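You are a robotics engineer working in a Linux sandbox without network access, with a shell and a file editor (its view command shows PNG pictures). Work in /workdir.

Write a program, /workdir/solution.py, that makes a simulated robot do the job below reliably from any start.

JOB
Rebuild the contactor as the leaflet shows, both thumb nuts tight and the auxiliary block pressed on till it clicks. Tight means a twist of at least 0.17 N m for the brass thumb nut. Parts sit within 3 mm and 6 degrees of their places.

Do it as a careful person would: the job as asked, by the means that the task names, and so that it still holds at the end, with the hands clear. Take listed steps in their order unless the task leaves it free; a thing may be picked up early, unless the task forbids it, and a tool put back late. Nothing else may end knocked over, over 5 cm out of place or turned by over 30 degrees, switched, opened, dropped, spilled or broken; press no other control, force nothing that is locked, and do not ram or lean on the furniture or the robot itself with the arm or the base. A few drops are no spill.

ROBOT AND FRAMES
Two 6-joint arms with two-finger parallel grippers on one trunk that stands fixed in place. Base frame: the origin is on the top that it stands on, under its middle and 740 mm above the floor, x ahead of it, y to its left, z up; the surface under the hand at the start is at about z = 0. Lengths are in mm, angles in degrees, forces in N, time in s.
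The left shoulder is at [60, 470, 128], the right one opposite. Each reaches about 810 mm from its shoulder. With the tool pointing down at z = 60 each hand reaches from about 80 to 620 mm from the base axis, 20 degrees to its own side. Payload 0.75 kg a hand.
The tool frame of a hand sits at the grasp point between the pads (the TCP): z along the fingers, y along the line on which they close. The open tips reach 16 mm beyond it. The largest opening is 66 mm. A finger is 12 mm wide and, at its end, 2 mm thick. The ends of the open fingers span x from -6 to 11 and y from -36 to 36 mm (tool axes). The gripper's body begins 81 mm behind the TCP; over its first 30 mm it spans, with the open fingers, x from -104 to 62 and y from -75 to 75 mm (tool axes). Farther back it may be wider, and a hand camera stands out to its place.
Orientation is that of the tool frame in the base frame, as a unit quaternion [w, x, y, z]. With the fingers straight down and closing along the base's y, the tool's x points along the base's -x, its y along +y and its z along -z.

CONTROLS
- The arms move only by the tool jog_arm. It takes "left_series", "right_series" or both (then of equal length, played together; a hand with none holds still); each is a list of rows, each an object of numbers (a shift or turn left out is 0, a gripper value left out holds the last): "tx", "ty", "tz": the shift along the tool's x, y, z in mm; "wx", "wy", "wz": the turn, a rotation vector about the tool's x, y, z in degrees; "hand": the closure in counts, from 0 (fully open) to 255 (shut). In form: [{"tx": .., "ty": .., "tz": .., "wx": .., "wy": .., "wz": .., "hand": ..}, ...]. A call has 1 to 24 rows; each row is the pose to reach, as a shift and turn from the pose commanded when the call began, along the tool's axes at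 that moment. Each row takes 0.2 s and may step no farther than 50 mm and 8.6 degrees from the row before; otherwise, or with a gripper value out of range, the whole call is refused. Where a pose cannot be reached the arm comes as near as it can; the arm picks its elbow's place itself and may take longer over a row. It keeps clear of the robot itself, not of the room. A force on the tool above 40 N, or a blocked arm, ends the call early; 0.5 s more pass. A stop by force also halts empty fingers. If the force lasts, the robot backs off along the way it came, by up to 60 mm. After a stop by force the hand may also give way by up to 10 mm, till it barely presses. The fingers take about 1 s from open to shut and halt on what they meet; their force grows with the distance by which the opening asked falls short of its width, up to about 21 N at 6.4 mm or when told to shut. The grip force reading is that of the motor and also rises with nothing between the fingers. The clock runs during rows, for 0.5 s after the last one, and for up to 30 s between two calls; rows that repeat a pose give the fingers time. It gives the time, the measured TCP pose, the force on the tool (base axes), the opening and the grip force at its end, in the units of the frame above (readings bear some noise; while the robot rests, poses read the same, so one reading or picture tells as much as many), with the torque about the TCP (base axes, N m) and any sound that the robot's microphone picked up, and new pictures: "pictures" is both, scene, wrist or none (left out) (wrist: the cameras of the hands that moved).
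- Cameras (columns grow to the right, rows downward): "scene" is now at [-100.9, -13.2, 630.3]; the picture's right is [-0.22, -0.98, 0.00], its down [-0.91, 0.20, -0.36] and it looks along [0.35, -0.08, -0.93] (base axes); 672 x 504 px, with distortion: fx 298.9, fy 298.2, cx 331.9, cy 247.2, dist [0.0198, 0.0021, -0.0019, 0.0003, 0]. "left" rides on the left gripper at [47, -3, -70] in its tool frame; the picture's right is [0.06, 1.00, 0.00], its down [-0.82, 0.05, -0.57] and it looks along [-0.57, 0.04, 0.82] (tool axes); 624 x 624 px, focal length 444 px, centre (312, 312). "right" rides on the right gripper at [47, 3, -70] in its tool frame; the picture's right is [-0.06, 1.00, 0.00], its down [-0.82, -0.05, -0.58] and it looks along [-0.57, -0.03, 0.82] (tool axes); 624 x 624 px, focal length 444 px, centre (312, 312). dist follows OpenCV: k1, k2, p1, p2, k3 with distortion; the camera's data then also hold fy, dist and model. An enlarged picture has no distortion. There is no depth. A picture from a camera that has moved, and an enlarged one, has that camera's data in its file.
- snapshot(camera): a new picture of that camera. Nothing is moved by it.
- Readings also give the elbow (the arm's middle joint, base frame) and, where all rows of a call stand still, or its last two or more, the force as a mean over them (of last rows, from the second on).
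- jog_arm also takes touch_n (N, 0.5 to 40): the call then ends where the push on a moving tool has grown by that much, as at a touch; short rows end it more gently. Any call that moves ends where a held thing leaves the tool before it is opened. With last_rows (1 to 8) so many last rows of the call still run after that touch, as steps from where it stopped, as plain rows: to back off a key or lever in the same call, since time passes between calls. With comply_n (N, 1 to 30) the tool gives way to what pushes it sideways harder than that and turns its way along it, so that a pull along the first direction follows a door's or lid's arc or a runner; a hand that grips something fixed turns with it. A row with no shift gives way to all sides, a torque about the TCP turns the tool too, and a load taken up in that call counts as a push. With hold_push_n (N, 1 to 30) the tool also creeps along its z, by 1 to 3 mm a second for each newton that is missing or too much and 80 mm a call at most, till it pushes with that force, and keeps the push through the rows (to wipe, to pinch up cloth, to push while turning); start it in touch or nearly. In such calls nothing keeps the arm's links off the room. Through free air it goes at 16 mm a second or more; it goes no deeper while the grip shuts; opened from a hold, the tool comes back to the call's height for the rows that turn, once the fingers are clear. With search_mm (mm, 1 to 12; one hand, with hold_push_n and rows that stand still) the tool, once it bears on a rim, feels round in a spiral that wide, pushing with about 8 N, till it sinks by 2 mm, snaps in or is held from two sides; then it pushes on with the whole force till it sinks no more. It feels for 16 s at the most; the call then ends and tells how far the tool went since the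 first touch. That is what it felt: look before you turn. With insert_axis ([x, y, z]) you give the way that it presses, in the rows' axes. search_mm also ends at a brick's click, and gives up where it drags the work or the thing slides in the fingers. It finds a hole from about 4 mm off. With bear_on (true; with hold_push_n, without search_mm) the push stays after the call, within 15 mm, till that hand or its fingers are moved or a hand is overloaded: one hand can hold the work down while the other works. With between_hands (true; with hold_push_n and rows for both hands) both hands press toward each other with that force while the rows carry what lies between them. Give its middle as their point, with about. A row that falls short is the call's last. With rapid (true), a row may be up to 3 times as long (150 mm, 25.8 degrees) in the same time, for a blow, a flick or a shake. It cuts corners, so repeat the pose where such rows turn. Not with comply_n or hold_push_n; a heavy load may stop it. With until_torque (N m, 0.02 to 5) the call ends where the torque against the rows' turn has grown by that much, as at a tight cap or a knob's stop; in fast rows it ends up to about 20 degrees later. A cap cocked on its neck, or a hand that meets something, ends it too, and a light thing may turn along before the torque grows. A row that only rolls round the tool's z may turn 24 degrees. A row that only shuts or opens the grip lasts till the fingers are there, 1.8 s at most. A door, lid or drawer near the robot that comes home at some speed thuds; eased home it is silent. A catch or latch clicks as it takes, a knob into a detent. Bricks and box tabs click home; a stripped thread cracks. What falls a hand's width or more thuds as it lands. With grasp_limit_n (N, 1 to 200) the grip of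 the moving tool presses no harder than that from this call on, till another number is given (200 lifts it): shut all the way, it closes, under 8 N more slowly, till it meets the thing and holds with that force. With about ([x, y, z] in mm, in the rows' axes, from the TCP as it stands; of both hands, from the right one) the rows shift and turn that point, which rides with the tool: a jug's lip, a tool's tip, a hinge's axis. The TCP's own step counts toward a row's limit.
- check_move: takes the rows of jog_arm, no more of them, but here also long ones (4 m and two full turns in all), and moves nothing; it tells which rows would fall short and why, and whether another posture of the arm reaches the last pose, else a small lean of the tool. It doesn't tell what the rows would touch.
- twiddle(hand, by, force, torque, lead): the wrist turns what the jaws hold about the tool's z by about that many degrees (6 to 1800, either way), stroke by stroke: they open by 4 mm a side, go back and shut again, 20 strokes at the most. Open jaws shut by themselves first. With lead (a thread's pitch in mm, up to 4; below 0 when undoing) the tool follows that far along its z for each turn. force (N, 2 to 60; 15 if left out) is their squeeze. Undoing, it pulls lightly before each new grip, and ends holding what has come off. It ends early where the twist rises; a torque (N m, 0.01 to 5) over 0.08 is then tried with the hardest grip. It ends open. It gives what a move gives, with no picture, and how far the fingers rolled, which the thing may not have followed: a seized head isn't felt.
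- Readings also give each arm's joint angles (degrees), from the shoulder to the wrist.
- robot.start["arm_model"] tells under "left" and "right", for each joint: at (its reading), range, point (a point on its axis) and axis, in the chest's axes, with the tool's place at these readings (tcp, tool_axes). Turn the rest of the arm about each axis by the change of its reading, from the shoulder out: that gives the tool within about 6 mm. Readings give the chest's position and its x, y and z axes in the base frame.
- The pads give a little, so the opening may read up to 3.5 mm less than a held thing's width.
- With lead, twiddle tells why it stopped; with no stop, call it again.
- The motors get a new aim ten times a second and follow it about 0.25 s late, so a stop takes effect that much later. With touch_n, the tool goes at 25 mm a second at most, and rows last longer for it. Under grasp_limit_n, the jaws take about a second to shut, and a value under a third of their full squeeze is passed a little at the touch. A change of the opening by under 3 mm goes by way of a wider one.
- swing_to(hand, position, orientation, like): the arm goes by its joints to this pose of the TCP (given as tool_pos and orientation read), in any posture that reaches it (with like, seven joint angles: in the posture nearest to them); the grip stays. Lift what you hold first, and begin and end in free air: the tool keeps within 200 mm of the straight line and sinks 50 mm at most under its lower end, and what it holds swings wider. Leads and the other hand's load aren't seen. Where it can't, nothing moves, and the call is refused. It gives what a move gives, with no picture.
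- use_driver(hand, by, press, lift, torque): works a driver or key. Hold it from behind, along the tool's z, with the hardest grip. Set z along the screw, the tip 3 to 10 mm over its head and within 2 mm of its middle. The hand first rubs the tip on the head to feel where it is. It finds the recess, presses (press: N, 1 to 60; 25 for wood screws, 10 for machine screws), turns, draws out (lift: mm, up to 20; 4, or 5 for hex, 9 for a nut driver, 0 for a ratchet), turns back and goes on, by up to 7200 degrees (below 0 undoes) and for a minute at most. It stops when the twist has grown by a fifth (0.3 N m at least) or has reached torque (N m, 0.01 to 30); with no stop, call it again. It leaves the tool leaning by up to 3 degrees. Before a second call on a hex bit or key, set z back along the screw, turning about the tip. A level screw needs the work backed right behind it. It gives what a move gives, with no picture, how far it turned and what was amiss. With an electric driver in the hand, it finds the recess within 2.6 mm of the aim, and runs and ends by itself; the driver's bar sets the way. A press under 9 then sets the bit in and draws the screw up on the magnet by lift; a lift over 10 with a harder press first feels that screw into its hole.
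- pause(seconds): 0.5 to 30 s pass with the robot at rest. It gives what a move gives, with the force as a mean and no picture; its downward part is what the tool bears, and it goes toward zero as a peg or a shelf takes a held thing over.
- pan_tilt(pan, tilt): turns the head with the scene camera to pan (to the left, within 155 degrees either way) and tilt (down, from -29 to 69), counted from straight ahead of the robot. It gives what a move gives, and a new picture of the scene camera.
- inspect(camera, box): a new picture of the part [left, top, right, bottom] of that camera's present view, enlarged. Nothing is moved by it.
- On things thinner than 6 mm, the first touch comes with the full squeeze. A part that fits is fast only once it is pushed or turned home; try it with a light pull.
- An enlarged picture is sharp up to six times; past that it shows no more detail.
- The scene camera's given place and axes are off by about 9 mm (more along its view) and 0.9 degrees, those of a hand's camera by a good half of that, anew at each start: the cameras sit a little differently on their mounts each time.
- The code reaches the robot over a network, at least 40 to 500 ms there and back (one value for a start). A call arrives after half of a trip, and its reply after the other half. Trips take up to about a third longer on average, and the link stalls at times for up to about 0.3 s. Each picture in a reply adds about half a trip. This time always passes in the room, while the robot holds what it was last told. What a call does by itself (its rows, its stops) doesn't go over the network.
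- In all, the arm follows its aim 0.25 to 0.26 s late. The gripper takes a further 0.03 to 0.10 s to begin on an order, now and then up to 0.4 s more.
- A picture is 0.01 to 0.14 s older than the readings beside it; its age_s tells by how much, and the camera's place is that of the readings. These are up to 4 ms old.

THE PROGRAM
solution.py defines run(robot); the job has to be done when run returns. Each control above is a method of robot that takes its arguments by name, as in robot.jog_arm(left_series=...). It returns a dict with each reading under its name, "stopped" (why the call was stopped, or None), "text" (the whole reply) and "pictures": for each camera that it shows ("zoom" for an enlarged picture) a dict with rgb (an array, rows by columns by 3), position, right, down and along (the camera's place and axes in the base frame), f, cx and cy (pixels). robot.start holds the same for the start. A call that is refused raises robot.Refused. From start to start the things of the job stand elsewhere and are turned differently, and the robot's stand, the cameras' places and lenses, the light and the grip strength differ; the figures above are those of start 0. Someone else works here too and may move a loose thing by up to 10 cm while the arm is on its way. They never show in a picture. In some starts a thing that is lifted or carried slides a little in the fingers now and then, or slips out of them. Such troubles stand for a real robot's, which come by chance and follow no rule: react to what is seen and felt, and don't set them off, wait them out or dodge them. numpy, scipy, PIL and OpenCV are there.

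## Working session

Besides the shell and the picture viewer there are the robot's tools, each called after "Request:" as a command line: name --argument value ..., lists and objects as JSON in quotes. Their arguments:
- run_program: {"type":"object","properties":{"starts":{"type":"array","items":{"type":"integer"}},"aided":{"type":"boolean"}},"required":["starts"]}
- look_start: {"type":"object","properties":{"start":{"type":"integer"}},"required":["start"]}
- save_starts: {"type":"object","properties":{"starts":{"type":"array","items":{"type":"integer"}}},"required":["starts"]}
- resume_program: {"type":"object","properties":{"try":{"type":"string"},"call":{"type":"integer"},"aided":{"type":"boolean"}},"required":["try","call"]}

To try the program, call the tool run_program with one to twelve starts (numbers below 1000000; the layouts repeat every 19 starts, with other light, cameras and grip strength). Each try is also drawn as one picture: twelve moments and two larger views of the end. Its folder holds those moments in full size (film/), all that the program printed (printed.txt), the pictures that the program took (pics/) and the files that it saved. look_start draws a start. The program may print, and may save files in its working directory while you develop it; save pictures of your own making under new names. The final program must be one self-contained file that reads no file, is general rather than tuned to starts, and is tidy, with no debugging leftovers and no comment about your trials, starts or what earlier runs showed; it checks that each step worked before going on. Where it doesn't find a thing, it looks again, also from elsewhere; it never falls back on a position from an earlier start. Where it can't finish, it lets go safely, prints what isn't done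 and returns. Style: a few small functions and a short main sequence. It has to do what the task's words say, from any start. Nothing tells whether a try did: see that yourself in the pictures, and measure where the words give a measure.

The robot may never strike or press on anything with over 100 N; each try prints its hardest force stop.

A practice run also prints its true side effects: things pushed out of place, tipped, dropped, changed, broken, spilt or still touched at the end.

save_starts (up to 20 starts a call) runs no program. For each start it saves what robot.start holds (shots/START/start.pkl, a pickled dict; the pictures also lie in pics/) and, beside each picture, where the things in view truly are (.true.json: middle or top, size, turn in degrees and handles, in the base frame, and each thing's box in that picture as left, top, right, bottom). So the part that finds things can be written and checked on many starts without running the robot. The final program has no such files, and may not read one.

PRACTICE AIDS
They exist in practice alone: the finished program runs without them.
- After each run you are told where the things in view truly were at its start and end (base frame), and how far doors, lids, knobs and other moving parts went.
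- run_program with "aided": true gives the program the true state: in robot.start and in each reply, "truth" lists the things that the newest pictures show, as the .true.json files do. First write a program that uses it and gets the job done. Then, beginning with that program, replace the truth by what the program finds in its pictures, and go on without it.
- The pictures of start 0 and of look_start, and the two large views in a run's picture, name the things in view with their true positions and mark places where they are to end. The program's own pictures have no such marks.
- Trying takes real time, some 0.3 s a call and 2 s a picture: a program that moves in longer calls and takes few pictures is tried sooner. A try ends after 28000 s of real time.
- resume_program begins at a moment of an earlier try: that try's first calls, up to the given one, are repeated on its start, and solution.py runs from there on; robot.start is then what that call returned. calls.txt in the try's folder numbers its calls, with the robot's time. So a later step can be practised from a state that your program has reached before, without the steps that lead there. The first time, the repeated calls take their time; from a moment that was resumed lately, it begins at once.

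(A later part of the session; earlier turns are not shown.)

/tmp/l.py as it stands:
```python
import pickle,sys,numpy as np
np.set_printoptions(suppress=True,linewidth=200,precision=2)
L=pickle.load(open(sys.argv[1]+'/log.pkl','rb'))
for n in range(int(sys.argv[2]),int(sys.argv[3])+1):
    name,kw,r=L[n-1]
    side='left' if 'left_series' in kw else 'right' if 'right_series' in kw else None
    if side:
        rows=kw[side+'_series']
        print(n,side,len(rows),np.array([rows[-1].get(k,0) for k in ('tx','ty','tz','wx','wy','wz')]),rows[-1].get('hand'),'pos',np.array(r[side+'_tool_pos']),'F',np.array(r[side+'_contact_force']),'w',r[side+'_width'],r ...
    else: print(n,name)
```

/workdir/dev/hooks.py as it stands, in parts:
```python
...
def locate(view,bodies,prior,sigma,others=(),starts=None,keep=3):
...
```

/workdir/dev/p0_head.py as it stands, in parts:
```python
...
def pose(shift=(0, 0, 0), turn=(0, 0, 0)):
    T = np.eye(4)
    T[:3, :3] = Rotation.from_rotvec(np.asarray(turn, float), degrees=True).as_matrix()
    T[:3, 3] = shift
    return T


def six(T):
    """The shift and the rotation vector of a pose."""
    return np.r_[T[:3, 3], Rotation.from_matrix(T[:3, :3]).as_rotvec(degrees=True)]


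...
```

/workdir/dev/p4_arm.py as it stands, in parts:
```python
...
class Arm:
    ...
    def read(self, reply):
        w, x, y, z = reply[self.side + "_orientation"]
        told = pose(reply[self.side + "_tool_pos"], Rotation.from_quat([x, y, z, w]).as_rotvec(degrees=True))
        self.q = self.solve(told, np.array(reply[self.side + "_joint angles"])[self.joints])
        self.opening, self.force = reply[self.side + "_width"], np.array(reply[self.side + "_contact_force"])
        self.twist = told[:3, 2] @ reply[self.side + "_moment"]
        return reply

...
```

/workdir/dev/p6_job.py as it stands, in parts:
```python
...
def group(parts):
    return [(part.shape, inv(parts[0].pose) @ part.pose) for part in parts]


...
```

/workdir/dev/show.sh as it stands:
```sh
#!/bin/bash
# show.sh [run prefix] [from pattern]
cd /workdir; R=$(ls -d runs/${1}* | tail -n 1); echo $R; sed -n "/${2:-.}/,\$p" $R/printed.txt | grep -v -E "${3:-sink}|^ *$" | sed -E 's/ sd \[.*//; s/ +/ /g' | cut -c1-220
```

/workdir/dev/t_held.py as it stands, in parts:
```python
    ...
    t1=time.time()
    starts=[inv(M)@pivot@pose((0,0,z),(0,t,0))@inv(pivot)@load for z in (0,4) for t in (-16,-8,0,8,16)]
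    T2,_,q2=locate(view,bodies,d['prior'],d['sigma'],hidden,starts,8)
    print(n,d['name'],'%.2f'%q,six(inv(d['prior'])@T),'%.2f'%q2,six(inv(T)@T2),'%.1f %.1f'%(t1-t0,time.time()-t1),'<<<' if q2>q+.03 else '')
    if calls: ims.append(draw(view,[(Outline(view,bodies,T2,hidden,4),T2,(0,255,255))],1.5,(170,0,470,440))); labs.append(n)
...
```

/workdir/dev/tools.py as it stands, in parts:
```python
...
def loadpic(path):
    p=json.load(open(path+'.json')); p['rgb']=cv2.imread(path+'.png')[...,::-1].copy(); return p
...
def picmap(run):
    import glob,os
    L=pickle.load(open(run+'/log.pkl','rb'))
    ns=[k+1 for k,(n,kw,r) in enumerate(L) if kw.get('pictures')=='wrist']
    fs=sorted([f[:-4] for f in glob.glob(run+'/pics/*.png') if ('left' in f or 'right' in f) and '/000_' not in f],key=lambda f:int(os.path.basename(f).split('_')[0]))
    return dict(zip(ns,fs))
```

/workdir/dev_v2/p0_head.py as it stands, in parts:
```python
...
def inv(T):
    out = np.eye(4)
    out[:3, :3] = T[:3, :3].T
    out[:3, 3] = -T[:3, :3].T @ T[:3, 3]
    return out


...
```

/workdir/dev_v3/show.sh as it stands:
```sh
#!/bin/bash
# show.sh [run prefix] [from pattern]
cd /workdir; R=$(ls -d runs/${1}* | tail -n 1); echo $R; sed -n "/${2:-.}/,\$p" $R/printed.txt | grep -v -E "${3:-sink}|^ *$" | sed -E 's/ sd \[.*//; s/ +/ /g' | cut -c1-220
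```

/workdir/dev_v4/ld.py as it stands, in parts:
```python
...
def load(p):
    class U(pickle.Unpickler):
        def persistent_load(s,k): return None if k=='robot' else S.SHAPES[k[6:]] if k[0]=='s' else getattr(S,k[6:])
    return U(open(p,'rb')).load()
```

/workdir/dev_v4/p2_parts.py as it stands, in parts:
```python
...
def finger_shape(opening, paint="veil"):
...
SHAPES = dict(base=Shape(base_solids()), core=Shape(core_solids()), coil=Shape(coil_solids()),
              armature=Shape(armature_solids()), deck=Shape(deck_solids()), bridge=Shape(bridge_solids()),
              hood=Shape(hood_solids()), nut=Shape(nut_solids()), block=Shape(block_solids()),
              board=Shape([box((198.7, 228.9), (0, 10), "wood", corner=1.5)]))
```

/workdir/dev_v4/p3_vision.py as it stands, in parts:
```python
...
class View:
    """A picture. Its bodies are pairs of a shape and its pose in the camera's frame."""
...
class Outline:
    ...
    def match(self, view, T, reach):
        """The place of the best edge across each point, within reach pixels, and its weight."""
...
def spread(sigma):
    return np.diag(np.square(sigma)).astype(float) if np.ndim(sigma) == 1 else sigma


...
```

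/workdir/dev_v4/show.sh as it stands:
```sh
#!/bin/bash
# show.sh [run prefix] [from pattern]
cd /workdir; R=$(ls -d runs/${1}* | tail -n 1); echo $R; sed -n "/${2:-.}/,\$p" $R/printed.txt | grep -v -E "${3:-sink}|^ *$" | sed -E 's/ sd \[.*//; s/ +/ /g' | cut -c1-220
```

View /tmp/m1.png

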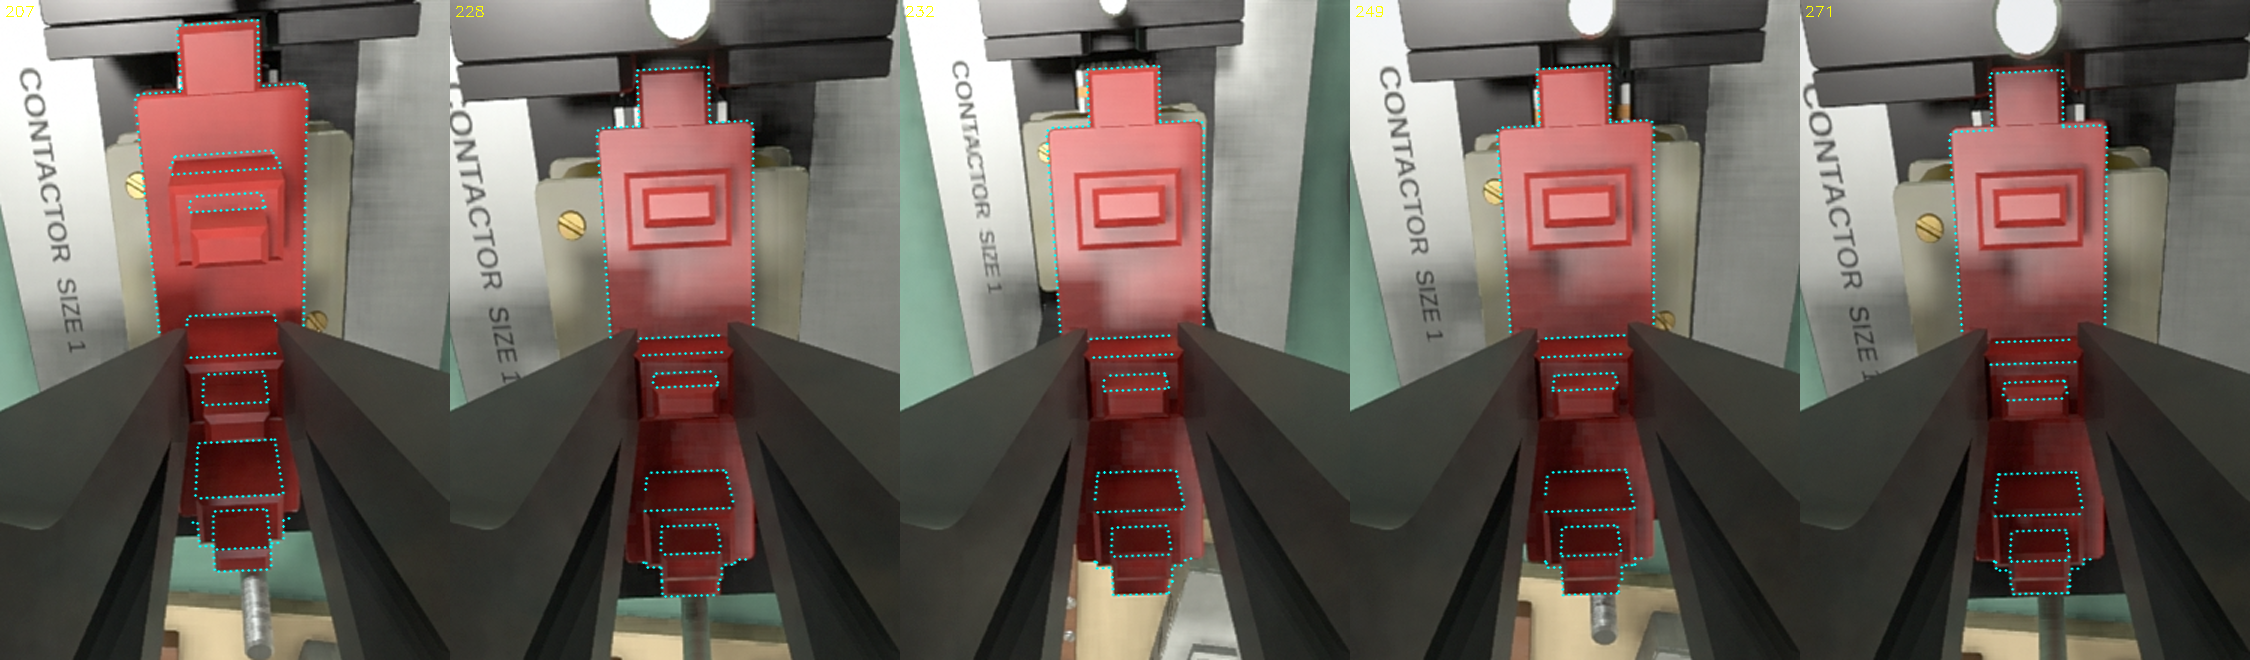

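```bash
cd /workdir && for r in 026_start0 026_start2 026_start1 031_start18 031_start0; do echo == $r; python3 dev/t_held.py runs/$r | awk '{gsub(/\[|\]/," "); if ($0 ~ /<<</ || ($10-$3) < -0.03) print; else n++} END {print n, "same"}' | sed -E 's/ +/ /g'; done
```

```text
== 026_start0
344 bridge 0.64 -0.92 -0.14 -0.72 -0.29 -0.43 0.1 0.73 -0.89 0.01 -1.28 0.17 -4.05 -0.18 0.0 0.2 <<<
395 bridge 0.67 -2.28 -0.4 -2.42 -0.25 -2.36 -0.32 0.71 0.35 0.29 0.17 0.07 -3.13 -0.1 0.0 0.2 <<<
452 bridge 0.66 -0.75 -0.15 -0.01 -0.08 0.38 0.04 0.73 -1.24 0.08 -2.47 0.16 -6.21 -0.09 0.0 0.2 <<<
36 same
== 026_start2
487 bridge 0.77 0.03 -0. -0.01 -0.15 -0.19 0.04 0.85 -1.47 -0.04 -0.28 -0.44 9.97 0.05 0.1 0.2 <<<
39 same
== 026_start1
19 same
== 031_start18
264 nut 0.55 -0.03 -0.58 0.72 -0.46 -0.16 0.22 0.59 -0.18 -1.56 0.59 -7.53 1.09 -0.02 0.0 0.1 <<<
17 same
== 031_start0
186 nut 0.70 -0.29 0.09 -0.42 -0.38 1.6 0.3 0.73 3.78 0.08 1.27 0.7 -17.5 -0.09 0.0 0.1 <<<
17 same
```

```bash
cd /workdir && sed -i "s|d\['sigma'\],hidden,starts,8|d['sigma']*4,hidden,starts,8|" dev/t_held.py && python3 dev/t_held.py runs/031_start4 195 207 228 232 249 271 321 521; for r in 026_start0 026_start2 026_start1 026_start4 025_start3 031_start18 031_start0 031_start3; do echo == $r; python3 dev/t_held.py runs/$r | awk '{gsub(/\[|\]/," "); if ($0 ~ /<<</ || ($10-$3) < -0.03) print; else n++} END {print n, "same"}' | sed -E 's/ +/ /g'; done
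```

```text
195 armature 0.53 [-0.15 -0.19 -4.25 -0.42 -2.24  0.46] 0.69 [ 0.07  0.07 -0.88  0.16  2.37  0.04] 0.1 0.4 <<<
207 armature 0.42 [0.37 0.82 0.15 1.32 0.89 0.54] 0.56 [ 0.57 -0.89 -3.04 -1.34 -2.36 -0.44] 0.0 0.3 <<<
228 armature 0.33 [ 2.14  0.3   0.26 -0.17 -0.87 -0.47] 0.73 [  5.82  -0.22   1.31   0.47 -14.87  -0.21] 0.0 0.2 <<<
232 armature 0.44 [1.32 0.35 1.07 0.63 1.27 0.05] 0.72 [  4.37  -0.52   0.32  -0.22 -15.77  -0.1 ] 0.1 0.2 <<<
249 armature 0.35 [ 1.29 -0.03 -1.18  0.88 -0.39  0.76] 0.73 [  3.05  -0.49   1.44  -1.12 -15.35  -0.77] 0.0 0.2 <<<
271 armature 0.40 [-1.52 -0.18 -1.91 -0.78 -0.64 -1.04] 0.58 [  4.14   0.     1.9    0.06 -11.67  -0.04] 0.0 0.3 <<<
321 deck 0.57 [ 0.01  0.1  -3.95  0.66  0.51  0.33] 0.57 [ 0.01  0.   -0.   -0.04 -0.    0.  ] 0.1 0.6 
521 deck 0.58 [ 0.03  0.07 -2.48  0.26 -0.32 -0.06] 0.58 [ 0.01  0.    0.    0.01 -0.    0.  ] 0.1 0.5 
== 026_start0
344 bridge 0.64 -0.92 -0.14 -0.72 -0.29 -0.43 0.1 0.73 -1.12 -0.14 -1.44 -0.18 -3.45 0.19 0.0 0.2 <<<
395 bridge 0.67 -2.28 -0.4 -2.42 -0.25 -2.36 -0.32 0.72 0.34 0.29 0.16 0.13 -3.1 -0.16 0.0 0.2 <<<
452 bridge 0.66 -0.75 -0.15 -0.01 -0.08 0.38 0.04 0.74 -1.28 0.09 -2.51 0.16 -6.14 -0.09 0.0 0.2 <<<
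739 nut 0.65 0.4 -0.11 0.91 -0.09 -1.84 0.05 0.73 1.27 0.08 1.37 0.09 -3.77 0.34 0.0 0.1 <<<
35 same
== 026_start2
216 armature 0.70 -0.01 0.1 0.09 0.18 0.1 -0.04 0.62 0.11 0.02 -0.08 0.04 -1.06 -0. 0.1 0.3 
229 armature 0.70 0.05 -0. -0. 0.02 -0.09 0.02 0.63 0.08 -0.03 -0.08 -0.02 -0.93 0.06 0.1 0.4 
258 armature 0.70 -0.09 0.06 0.05 0.2 0.19 0.06 0.57 -0.54 -0.05 -0.55 0.04 -0.98 0.13 0.1 0.3 
377 bridge 0.81 -0. 0.01 0.04 -0.07 0.08 0.01 0.87 -0.62 -0.12 0.11 -1.06 5. 0.27 0.0 0.2 <<<
432 bridge 0.72 -0.04 -0.03 -0.06 -0.32 0.2 0.18 0.83 -0.51 -0.03 -0.02 -0.5 4.08 0.13 0.0 0.2 <<<
487 bridge 0.77 0.03 -0. -0.01 -0.15 -0.19 0.04 0.85 -0.92 -0.11 -0.1 -0.97 6.6 0.2 0.0 0.2 <<<
801 nut 0.69 0.7 0.06 -0.22 -0.11 -4.35 0.39 0.73 0.45 -0.03 0.25 0.14 -0.79 0.64 0.0 0.1 <<<
33 same
== 026_start1
19 same
== 026_start4
20 same
== 025_start3
88 core 0.27 0.28 0.17 0.15 0.07 -0.62 0.3 0.31 1.8 -6.02 -3.52 -6.01 0.31 -0.18 0.1 0.4 <<<
114 coil 0.68 0.25 -0.02 0.9 0.18 -0.27 0.06 0.73 -0.01 0.11 -0.02 0.37 0.01 -0.03 0.1 0.7 <<<
187 armature 0.69 0.06 -0.16 -0. -0.26 -0.1 0.09 0.60 -0.53 -0.04 -0.62 -0.12 -0.9 0.04 0.1 0.5 
200 armature 0.67 0.01 0.08 -0.01 0.14 0.02 -0.03 0.64 0.07 0.02 -0.03 0.04 -0.39 -0.02 0.1 0.5 
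221 armature 0.66 0.07 -0. 0.1 -0.03 -0.2 0.09 0.52 -0.54 -0. -0.62 0.11 -0.91 0.1 0.1 0.5 
396 bridge 0.78 0.02 -0.05 -0.01 -0.37 -0.05 0.08 0.84 -0.61 0.01 -0.18 0.09 4.02 -0.02 0.1 0.3 <<<
460 bridge 0.79 0.01 -0.03 -0.07 -0.22 -0.08 0.05 0.84 -0.49 -0.06 -0.17 -0.48 3.13 0.11 0.1 0.3 <<<
20 same
== 031_start18
264 nut 0.55 -0.03 -0.58 0.72 -0.46 -0.16 0.22 0.62 0.19 -2.01 1.48 -8.89 -0.86 -0.96 0.0 0.2 <<<
17 same
== 031_start0
186 nut 0.70 -0.29 0.09 -0.42 -0.38 1.6 0.3 0.75 3.12 0.07 0.33 0.65 -14.07 -1.15 0.0 0.2 <<<
17 same
== 031_start3
1 same
```

```bash
cd /workdir && python3 - <<'E'
s=open('dev/t_held.py').read()
a=s.index("    starts=[inv(M)"); b=s.index("    print(n,d['name']")
s=s[:a]+'''    T2,q2=T,q
    for it in range(3):
        starts=[inv(M)@pivot@pose((0,0,z),(0,t,0))@inv(pivot)@M@T2 for z in (-1.5,1.5,4) for t in (-12,-6,-2,2,6,12)]
        T3,_,q3=locate(view,bodies,T2,d['sigma'],hidden,starts,8)
        if q3<q2+.08: break
        T2,q2=T3,q3
'''+s[b:]
open('dev/t_held.py','w').write(s)
E
python3 dev/t_held.py runs/031_start4 195 207 228 232 249 271 321 521; for r in 026_start0 026_start2 026_start1 026_start4 025_start3 031_start18 031_start0 031_start3; do echo == $r; python3 dev/t_held.py runs/$r | awk '{gsub(/\[|\]/," "); if ($0 ~ /<<</ || ($10-$3) < -0.03) print; else n++} END {print n, "same"}' | sed -E 's/ +/ /g'; done
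```

```text
195 armature 0.53 [-0.15 -0.19 -4.25 -0.42 -2.24  0.46] 0.70 [ 0.07  0.07 -0.88  0.16  2.37  0.02] 0.4 2.0 <<<
207 armature 0.42 [0.37 0.82 0.15 1.32 0.89 0.54] 0.68 [-0.22 -0.87 -3.72 -1.21  1.35 -0.52] 0.1 1.1 <<<
228 armature 0.33 [ 2.14  0.3   0.26 -0.17 -0.87 -0.47] 0.73 [  5.81  -0.19   1.33   0.53 -14.8   -0.16] 0.1 1.8 <<<
232 armature 0.44 [1.32 0.35 1.07 0.63 1.27 0.05] 0.73 [  4.37  -0.51   0.33  -0.2  -15.76  -0.09] 0.1 2.5 <<<
249 armature 0.35 [ 1.29 -0.03 -1.18  0.88 -0.39  0.76] 0.73 [  3.05  -0.51   1.44  -1.18 -15.34  -0.8 ] 0.2 3.6 <<<
271 armature 0.40 [-1.52 -0.18 -1.91 -0.78 -0.64 -1.04] 0.61 [  4.33   0.05   3.02   0.32 -13.22  -0.05] 0.2 1.8 <<<
321 deck 0.57 [ 0.01  0.1  -3.95  0.66  0.51  0.33] 0.57 [ 0.  0.  0.  0. -0. -0.] 0.2 1.2 
521 deck 0.58 [ 0.03  0.07 -2.48  0.26 -0.32 -0.06] 0.58 [-0.  0.  0.  0. -0. -0.] 0.2 1.7 
== 026_start0
344 bridge 0.64 -0.92 -0.14 -0.72 -0.29 -0.43 0.1 0.73 -0.94 -0.02 -1.32 0.03 -3.93 -0.03 0.1 1.0 <<<
38 same
== 026_start2
40 same
== 026_start1
19 same
== 026_start4
20 same
== 025_start3
27 same
== 031_start18
18 same
== 031_start0
18 same
== 031_start3
1 same
```

```bash
cd /workdir && cat > dev/t_seat.py <<'E'
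import sys,glob,os,re
sys.argv=sys.argv[1:]
exec(open('/workdir/dev/tools.py').read())
for run in sys.argv:
  PM=picmap(run); print(run)
  for l in open(run+'/printed.txt'):
    m=re.match(r' *(\d+) seated',l)
    if not m: continue
    n=int(m.group(1)); d=pickle.load(open(sorted(glob.glob(run+'/fits/%04d_*.pkl'%n))[-1],'rb'))
    view=View(loadpic(PM[n]))
    c=d['others'][0][0]; opening=2*abs(c[:8,1]).min(); others=[(finger_shape(opening),d['others'][0][1])]+[(SHAPES[k],a) for k,a in d['others'][1:]]
    bodies=[(SHAPES[d['name']],np.eye(4))]
    T,_,q=locate(view,bodies,d['prior'],d['sigma'],others,d['starts'])
    starts=[d['prior']@pose((0,0,z),(0,t,0)) for z in (0,4,8) for t in (-5,0,5)]
    T2,_,q2=locate(view,bodies,d['prior'],d['sigma']+spread([1,1,0,2,2,1]),others,starts,6)
    print(n,d['name'],'%.2f'%q,six(inv(d['prior'])@T),'%.2f'%q2,six(inv(d['prior'])@T2),'<<<' if q2>q+.03 else '')
E
python3 dev/t_seat.py runs/031_start4 runs/026_start0 runs/026_start2 runs/026_start1 runs/026_start4 runs/031_start18 runs/031_start0 runs/025_start3 | sed -E 's/ +/ /g'
```

```text
runs/031_start4
96 core 0.64 [ 0.36 -0.59 0.77 -0.25 0.11 -0.15] 0.65 [ 0.39 -0.58 0.81 -0.24 0.07 -0.15] 
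170 coil 0.88 [-0.05 -0.53 -0.07 0.4 0.21 -0.1 ] 0.89 [-0.07 -0.58 -0.01 0.21 0.23 -0.13] 
276 armature 0.47 [ 0.88 -0.83 2.45 0.46 0.58 -0.77] 0.55 [ 1.61 -0.46 4.47 2.2 -3.1 -0.81] <<<
runs/026_start0
106 core 0.68 [-0.08 -0.14 0.38 -0.09 -0.21 0.47] 0.70 [ 0.42 0.04 0.41 0.41 -1.16 0.49] 
182 coil 0.77 [0.13 0.17 0.52 0.1 0.01 0.03] 0.78 [ 0.19 0.16 0.58 0.05 -0.1 0.02] 
249 armature 0.69 [-0.06 0.27 0.02 -0.12 -0.03 0.02] 0.70 [-0.08 0.28 -0. -0.1 0.01 0.03] 
309 deck 0.71 [ 0.66 -0.6 -0.39 -0.03 -0.01 0.06] 0.71 [ 0.66 -0.6 -0.38 -0.03 -0.01 0.06] 
373 bridge 0.66 [ 1.3 -0.17 0.6 -0.33 -0.74 0.24] 0.66 [ 1.34 -0.2 0.65 -0.5 -1. 0.3 ] 
432 bridge 0.72 [ 1.21 0.34 1.49 -0.14 -0.82 -0.61] 0.73 [ 1.57 0.28 1.61 -0.7 -3.22 -0.53] 
487 bridge 0.77 [ 0.19 0.08 0.39 0.17 -0.17 0.42] 0.78 [ 0.39 0.08 0.78 0.37 -0.3 0.48] 
539 hood 0.78 [ 0.8 -0.4 -2.19 0.22 -0.52 -0.16] 0.78 [ 0.81 -0.4 -2.19 0.23 -0.53 -0.16] 
577 nut 0.89 [ 0.04 -0.18 0.63 -0. -0.11 -0.15] 0.91 [ 1.03 0.04 1.08 1.09 -4.34 -0.24] 
765 nut 0.94 [-0.14 -0.13 0.14 -0.05 -0.02 -0.02] 0.94 [-0.95 -0.21 -0.26 -0.35 3.22 -0.15] 
1096 block 0.70 [ 0.19 -0.04 0.33 0.06 -0.31 0.22] 0.70 [ 0.13 -0.05 0.31 0.03 -0.19 0.19] 
runs/026_start2
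103 core 0.72 [ 0.03 0.38 0.22 0.67 0.13 -0.01] 0.73 [-0.05 0.4 0.23 0.69 0.27 -0.02] 
191 coil 0.82 [-0.26 -0.32 -0.26 -0.49 0.4 0.6 ] 0.85 [-0.35 -0.34 -0.34 -0.6 0.66 0.6 ] 
263 armature 0.82 [-0.06 -0.13 -0.1 0.19 0.01 -0.12] 0.83 [-0.08 -0.12 0.01 0.21 0.13 -0.12] 
323 deck 0.69 [ 0.08 0.93 -0.43 -0.01 -0.41 -0.03] 0.69 [ 0.08 0.93 -0.43 -0.01 -0.42 -0.03] 
382 bridge 0.79 [-0.22 -0.07 -0.99 -0.19 0.12 0.11] 0.91 [-0.66 -0.09 -0.92 -0.38 3.22 0.15] <<<
437 bridge 0.86 [-0.38 -0.1 -0.34 0.12 -0.36 -0.01] 0.86 [-0.37 -0.09 -0.36 0.19 -0.5 -0.02] 
492 bridge 0.79 [ 0.14 0.17 -0.62 -0.27 -0.24 -0.15] 0.90 [-0.3 0.14 -0.48 -0.57 2.86 -0.02] <<<
551 hood 0.83 [ 0.84 -0.09 0.9 0.09 -0.1 -0.51] 0.83 [ 0.83 -0.02 0.89 0.36 -0.1 -0.51] 
601 nut 0.82 [ 0.3 -0.12 0.27 -0.35 -0. 0.26] 0.83 [ 0.43 -0.2 0.39 -0.85 -0.57 0.34] 
828 nut 0.74 [ 0.52 0.28 0.76 0.23 0.01 -0.06] 0.76 [ 0.8 0.27 0.92 0.08 -0.96 -0.21] 
runs/026_start1
108 core 0.66 [ 0.47 -0.08 0.6 -0.29 0.01 0.25] 0.67 [ 0.43 -0.04 0.74 -0.24 0.09 0.22] 
187 coil 0.88 [-0.43 0.01 -0.15 0.15 0.3 0.27] 0.89 [-0.5 0.05 -0.27 0.28 0.26 0.24] 
331 armature 0.67 [-0.27 -0.07 -0.67 0.19 0.3 0.01] 0.67 [-0.29 -0.05 -0.7 0.28 0.31 0.01] 
398 deck 0.68 [-0.16 -0.07 0.18 -0.5 0.25 -0.07] 0.68 [-0.14 -0.08 0.23 -0.59 0.2 -0.08] 
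501 bridge 0.80 [ 0.8 -0.95 1.62 0.31 1.27 0.28] 0.82 [ 0.74 -0.87 1.82 0.84 2.41 0.03] 
runs/026_start4
104 core 0.64 [ 0.04 -0.3 0.35 -0.25 -0.55 0.11] 0.64 [-0.13 -0.33 0.39 -0.32 -0.25 0.09] 
171 coil 0.81 [-0.36 0.04 -0.22 -0.26 0.04 -0.08] 0.82 [-0.34 -0.1 -0.09 -0.77 0.04 -0.01] 
235 armature 0.77 [ 0.24 0.34 0.42 -0.08 -0.18 -0.38] 0.77 [ 0.24 0.36 0.41 -0.03 -0.18 -0.39] 
292 deck 0.69 [ 0.18 -0.11 -0.06 -0.16 -0.12 0.01] 0.70 [ 0.19 -0.11 -0.05 -0.15 -0.13 0.01] 
353 bridge 0.83 [-0.27 0.07 -0.77 0.28 -0.35 0.27] 0.82 [-0.28 0.1 -0.83 0.52 -0.42 0.22] 
runs/031_start18
124 deck 0.71 [-0.24 0.34 -0.08 0.19 0.06 0.07] 0.72 [-0.25 0.34 -0.07 0.18 0.05 0.08] 
232 hood 0.74 [-0.11 -0.08 0.23 0.31 0.01 0.12] 0.74 [-0.12 -0.07 0.25 0.35 0.02 0.12] 
286 nut 0.61 [ 0.08 -0.12 0.03 0.19 0.08 0. ] 0.61 [ 0.96 0.89 3.84 1.08 -4.15 -0.05] 
435 nut 0.85 [ 0.35 0.22 -0.03 0. 0.17 0.13] 0.86 [-0.45 0.29 0.35 0.27 3.52 0.04] 
585 block 0.73 [-0.31 -0.25 1.34 -0.62 0.24 -0.09] 0.74 [-0.42 -0.26 1.37 -0.63 0.45 -0.1 ] 
runs/031_start0
84 deck 0.71 [-0.09 0.3 -0.2 0.31 -0.04 0.09] 0.71 [-0.09 0.3 -0.19 0.35 -0.02 0.09] 
133 hood 0.75 [-0.16 0.26 0.21 -0.57 0.1 0.03] 0.76 [-0.17 0.18 0.23 -0.83 0.09 0.03] 
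410 nut 0.85 [-0.36 1.04 -0.48 -0.06 1.35 -0.03] 0.86 [-0.47 1.06 -0.4 -0. 1.74 -0.11] 
627 block 0.69 [-0.85 0. 1.17 -0.77 -0.24 0.09] 0.69 [-0.87 -0.01 1.18 -0.79 -0.2 0.09] 
runs/025_start3
93 core 0.72 [-0.21 0.38 -0.07 0.34 0.22 -0.13] 0.73 [-0.75 0.41 0.05 0.33 1.21 -0.36] 
159 coil 0.78 [ 0.46 -0.16 0.29 -0.6 -0.62 0.38] 0.81 [-0.75 -0.85 -0.86 -2.39 2.71 0.23] 
226 armature 0.76 [ 0.19 0.24 0.02 0.1 0.04 -0.04] 0.76 [ 0.21 0.25 0.07 0.14 0.03 -0.04] 
291 deck 0.69 [ 0.35 1.5 0.26 0.06 0.15 -0.2 ] 0.70 [ 0.34 1.5 0.27 0.07 0.14 -0.2 ] 
346 bridge 0.82 [ 0.5 -0.41 1.03 -0.11 0.89 0.4 ] 0.84 [ 0.24 -0.48 1.06 -0.71 2.85 0.68] 
401 bridge 0.77 [-0.17 -0.02 -0.91 -0.33 -0.45 -0.06] 0.78 [-0.13 -0.14 -0.7 -1.25 -0.53 0.05] 
465 bridge 0.80 [ 1.54 -0.14 -3.9 -0.04 -0.23 0.13] 0.82 [ 1.84 -0.15 -3.75 -0.19 -2.17 0.13] 
```

```bash
cd /workdir && for r in runs/02[5-9]* runs/03*; do grep -E "=====|^ *[0-9]+ seen|seated" $r/printed.txt | sed -E 's/ +/ /g' | awk '/=====/{k=$3; next} /seen/{gsub(/\[|\]/," "); s=s sprintf(" (z%s r%s,%s)",$5,$6,$7); next} /seated/{gsub(/\[|\]/," "); print k, s, " => q" $3, "z" $6; s=""}'; done | sort | cut -c1-170
```

```text
('armature',  (z0.33 r-0.15,0.16)  => q0.73 z0.34
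('block',  (z0.67 r0.36,-0.1)  => q0.65 z0.85
('coil',  (z0.37 r-0.02,-0.3)  => q0.82 z-0.11
('core',  (z0.21 r0.27,-0.36)  => q0.7 z0.26
('deck',  (z-0.01 r0.17,0.15)  => q0.69 z0.28
('deck',  (z0.17 r0.24,-0.34)  => q0.73 z0.48
('deck',  (z0.18 r0.15,-0.07)  => q0.72 z-0.12
('hood',  (z0.77 r0.16,-0.08)  => q0.82 z0.17
('hood',  (z1. r-0.07,0.07)  => q0.77 z0.23
('nut',  (z-0.19 r-1.,0.44)  => q0.81 z-0.39
('nut',  (z4.9 r-1.15,-4.17) (z7.29 r0.01,0.17) (z0.71 r-0.05,-1.15)  => q0.76 z0.49
armature  (z0.13 r0.05,0.42)  => q-0.59 z-0.07
armature  (z0.16 r0.02,0.21)  => q-0.71 z0.21
armature  (z0.19 r0.17,0.34)  => q0.17 z-0.16
armature  (z0.28 r-0.02,0.18)  => q0.08 z-0.
armature  (z0.35 r-0.06,0.04)  => q-0.09 z0.04
armature  (z0.38 r-0.08,0.03)  => q-0.34 z-0.01
armature  (z0.39 r-0.17,0.07)  => q-0.28 z0.02
armature  (z5.55 r-0.18,-0.8) (z3.4 r-0.66,-1.02)  => q0.47 z2.45
block  (z1.1 r-0.58,-0.33)  => q0.69 z1.17
block  (z1.12 r-0.29,0.3)  => q0.73 z1.34
block  (z1.81 r0.12,-0.03)  => q0.55 z0.17
bridge  (z-0.1 r-0.43,1.11)  => q-0.04 z-0.75
bridge  (z-0.17 r-0.02,4.17)  => q0.3 z-0.19
bridge  (z-0.23 r0.73,0.84)  => q-1. z0.87
bridge  (z-0.96 r-0.5,0.2)  => q2.2 z-0.54
bridge  (z0. r0.47,0.1)  => q-1. z0.75
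bridge  (z0.29 r0.79,0.17)  => q-0.37 z0.68
bridge  (z0.35 r0.45,0.31)  => q-0.93 z0.2
bridge  (z0.43 r-0.28,0.09)  => q-0.09 z-0.55
bridge  (z0.61 r0.07,3.38)  => q0.07 z0.25
bridge  (z0.75 r0.32,-0.42)  => q0.52 z0.62
bridge  (z0.77 r-0.63,0.57)  => q0.26 z-0.51
bridge  (z0.78 r-0.43,0.34)  => q-0.58 z-0.76
bridge  (z1. r-0.42,0.39)  => q0.17 z-0.61
bridge  (z1.2 r-0.17,0.05)  => q-0.45 z-0.2
coil  (z-0.12 r0.26,-0.42)  => q-0.44 z-0.22
coil  (z-0.13 r0.31,0.)  => q0.33 z0.45
coil  (z-0.32 r0.07,-0.25)  => q-0.26 z0.22
coil  (z-0.33 r-0.26,-0.59)  => q0.23 z-0.86
coil  (z-0.36 r0.42,-0.55)  => q0.33 z0.71
coil  (z-0.42 r0.06,0.03)  => q0.55 z-0.12
coil  (z-1.01 r-0.,0.24)  => q-0.39 z0.1
coil  (z0. r0.16,0.17)  => q0.88 z-0.07
core  (z0.06 r-0.24,0.29)  => q-0.33 z-0.44
core  (z0.09 r-0.04,-0.21)  => q0.64 z0.77
core  (z0.2 r-0.83,-0.01)  => q-0.46 z-0.16
core  (z0.28 r0.,0.89)  => q-0.23 z-0.25
core  (z0.33 r0.39,-0.55)  => q-0.19 z0.73
core  (z0.4 r0.12,0.38)  => q-0.21 z-0.17
core  (z0.41 r0.06,0.61)  => q-0.6 z-0.03
core  (z0.42 r0.11,-0.21)  => q-0.25 z-0.43
core  (z4.99 r-0.07,0.19) (z0.12 r-0.71,0.15)  => q-0.5 z-0.26
deck  (z-0.26 r0.24,-0.2)  => q0.53 z0.09
deck  (z0.26 r0.23,-0.16)  => q0.71 z-0.2
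deck  (z0.28 r-0.3,-0.27)  => q-0.25 z0.19
deck  (z0.39 r0.13,-0.16)  => q-0.79 z0.06
deck  (z0.4 r-0.21,0.04)  => q-0.22 z0.04
deck  (z0.44 r-0.22,0.21)  => q0.41 z0.27
deck  (z0.47 r0.12,-0.21)  => q-0.25 z-0.04
deck  (z0.75 r0.3,-0.04)  => q0.71 z-0.08
deck  (z0.96 r-0.23,0.16)  => q0.58 z-0.4
hood  (z-0.41 r0.07,-0.)  => q0.35 z0.16
hood  (z1.77 r0.38,-0.04)  => q0.74 z0.23
hood  (z2.01 r-0.5,0.14)  => q0.75 z0.21
hood  (z2.55 r0.01,0.62)  => q-0.53 z-0.16
nut  (z-0.76 r0.45,0.19)  => q0.85 z-0.79
nut  (z-1.01 r0.24,1.02)  => q-0.43 z1.23
nut  (z-1.76 r-1.4,0.25)  => q0.61 z-1.73
nut  (z-1.77 r-0.38,2.36)  => q-0.01 z-3.24
nut  (z0.24 r0.51,-1.92)  => q0.06 z-2.64
nut  (z2.98 r-5.23,-0.12)  => q0.85 z-0.48
nut  (z5.38 r0.45,-4.8) (z6.04 r-0.03,-3.81) (z0.08 r-0.27,-0.89)  => q-1.12 z-1.31
```

```bash
cd /workdir && dev/show.sh 031_start4 "===== deck" "sink|chi|fit " | tail -n 32 | cut -c1-150; python3 /tmp/l.py runs/031_start4 1172 1184 | cut -c1-170
```

```text
1002 seen [ 0.1 -0.08 20.62 0.35 4.81 -0.03]
1006 load 55.5 [ 1.02 0.19 5.96 0.3 -4.87 0.15]
1036 load 55.1 [ 1.95 0.2 5.44 0.32 -10.58 0.06]
1036 seen [-0.2 -0.01 19.71 0.11 6.08 -0.07]
1040 load 55.1 [ 2. 0.21 5.33 0.37 -10.55 0.04]
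1060 load 55.3 [ 2.73 0.25 5.21 0.47 -16.18 0.03]
1060 seen [-0.01 0. 19.86 0. 6.18 0.05]
1065 load 55.3 [ 2.76 0.22 5.12 0.43 -15.98 0.01]
1101 load 55.4 [ 3.02 0.24 5.05 0.47 -18.04 -0.03]
1101 seen [-0.19 -0.17 22.12 -0.04 2.1 0.06]
1109 load 55.4 [ 3.1 0.24 4.94 0.48 -18.15 -0.05]
1143 load 55.5 [ 3.77 0.25 4.72 0.49 -23.04 -0.08]
1143 seen [-0.35 0.31 20.04 -0.16 5.84 0.13]
1150 load 55.5 [ 3.89 0.25 4.64 0.54 -23.14 -0.07]
1175 load 55.5 [ 4.55 0.29 4.58 0.74 -27.56 0.03]
1175 seen [-0.25 -0.12 20.82 0.13 5.24 0.06]
Mishap: the deck would not go in.
1178 mishap TRUE deck 128 3 foot 121 tilt 5 yaw 90
Mishap: the left arm can't reach so far.
1179 mishap TRUE deck 128 3 foot 121 tilt 5 yaw 90
Mishap: the left arm can't reach so far.
1180 mishap TRUE deck 128 3 foot 121 tilt 5 yaw 90
Mishap: the left arm can't reach so far.
1181 mishap TRUE deck 128 3 foot 121 tilt 5 yaw 90
Mishap: the left arm can't reach so far.
1182 mishap TRUE deck 128 2 foot 121 tilt 5 yaw 90
Mishap: the left arm can't reach so far.
1183 mishap TRUE deck 128 2 foot 121 tilt 5 yaw 90
Mishap: the left arm can't reach so far.
1184 mishap TRUE deck 128 2 foot 121 tilt 5 yaw 90
Given up, as too many mishaps. Not fitted: deck, bridge, bridge, bridge, hood, nut, nut, block.
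The hands are not parked, as the left arm can't reach so far.
1172 left 1 [-2.71 -0.36  7.24  0.02  0.08 -0.06] None pos [121.2 -17.8 107. ] F [-0.3 -9.4  5.5] w 55.5 20.7 t 1723.4
1173 left 1 [-2.53 -0.39  7.15  0.1   0.47  0.01] None pos [121.1 -17.7 106.5] F [-1.1 -2.9  6.3] w 55.5 20.9 t 1724.7
1174 left 1 [-2.43 -0.38  7.03  0.04  0.52  0.1 ] None pos [120.8 -17.6 104.5] F [-0.8  2.3  9.9] w 55.5 20.5 t 1725.8
1175 left 1 [0 0 0 0 0 0] None pos [120.8 -17.6 104.4] F [-1.4  2.2  9.4] w 55.5 20.9 t 1726.9
1176 left 12 [  4.8    0.72 -14.99   0.02  -0.19  -0.11] None pos [120.6 -17.5 105.9] F [-1.3  6.3 -4.8] w 55.5 20.8 t 1730.8
1177 left 5 [ 11.57   1.45 -30.53   0.02  -0.29   0.27] None pos [122.1 -15.4 139.8] F [-0.8  9.7 -4.1] w 55.5 20.2 t 1732.8
1178 snapshot
1179 snapshot
1180 snapshot
1181 snapshot
1182 snapshot
1183 snapshot
1184 snapshot
```

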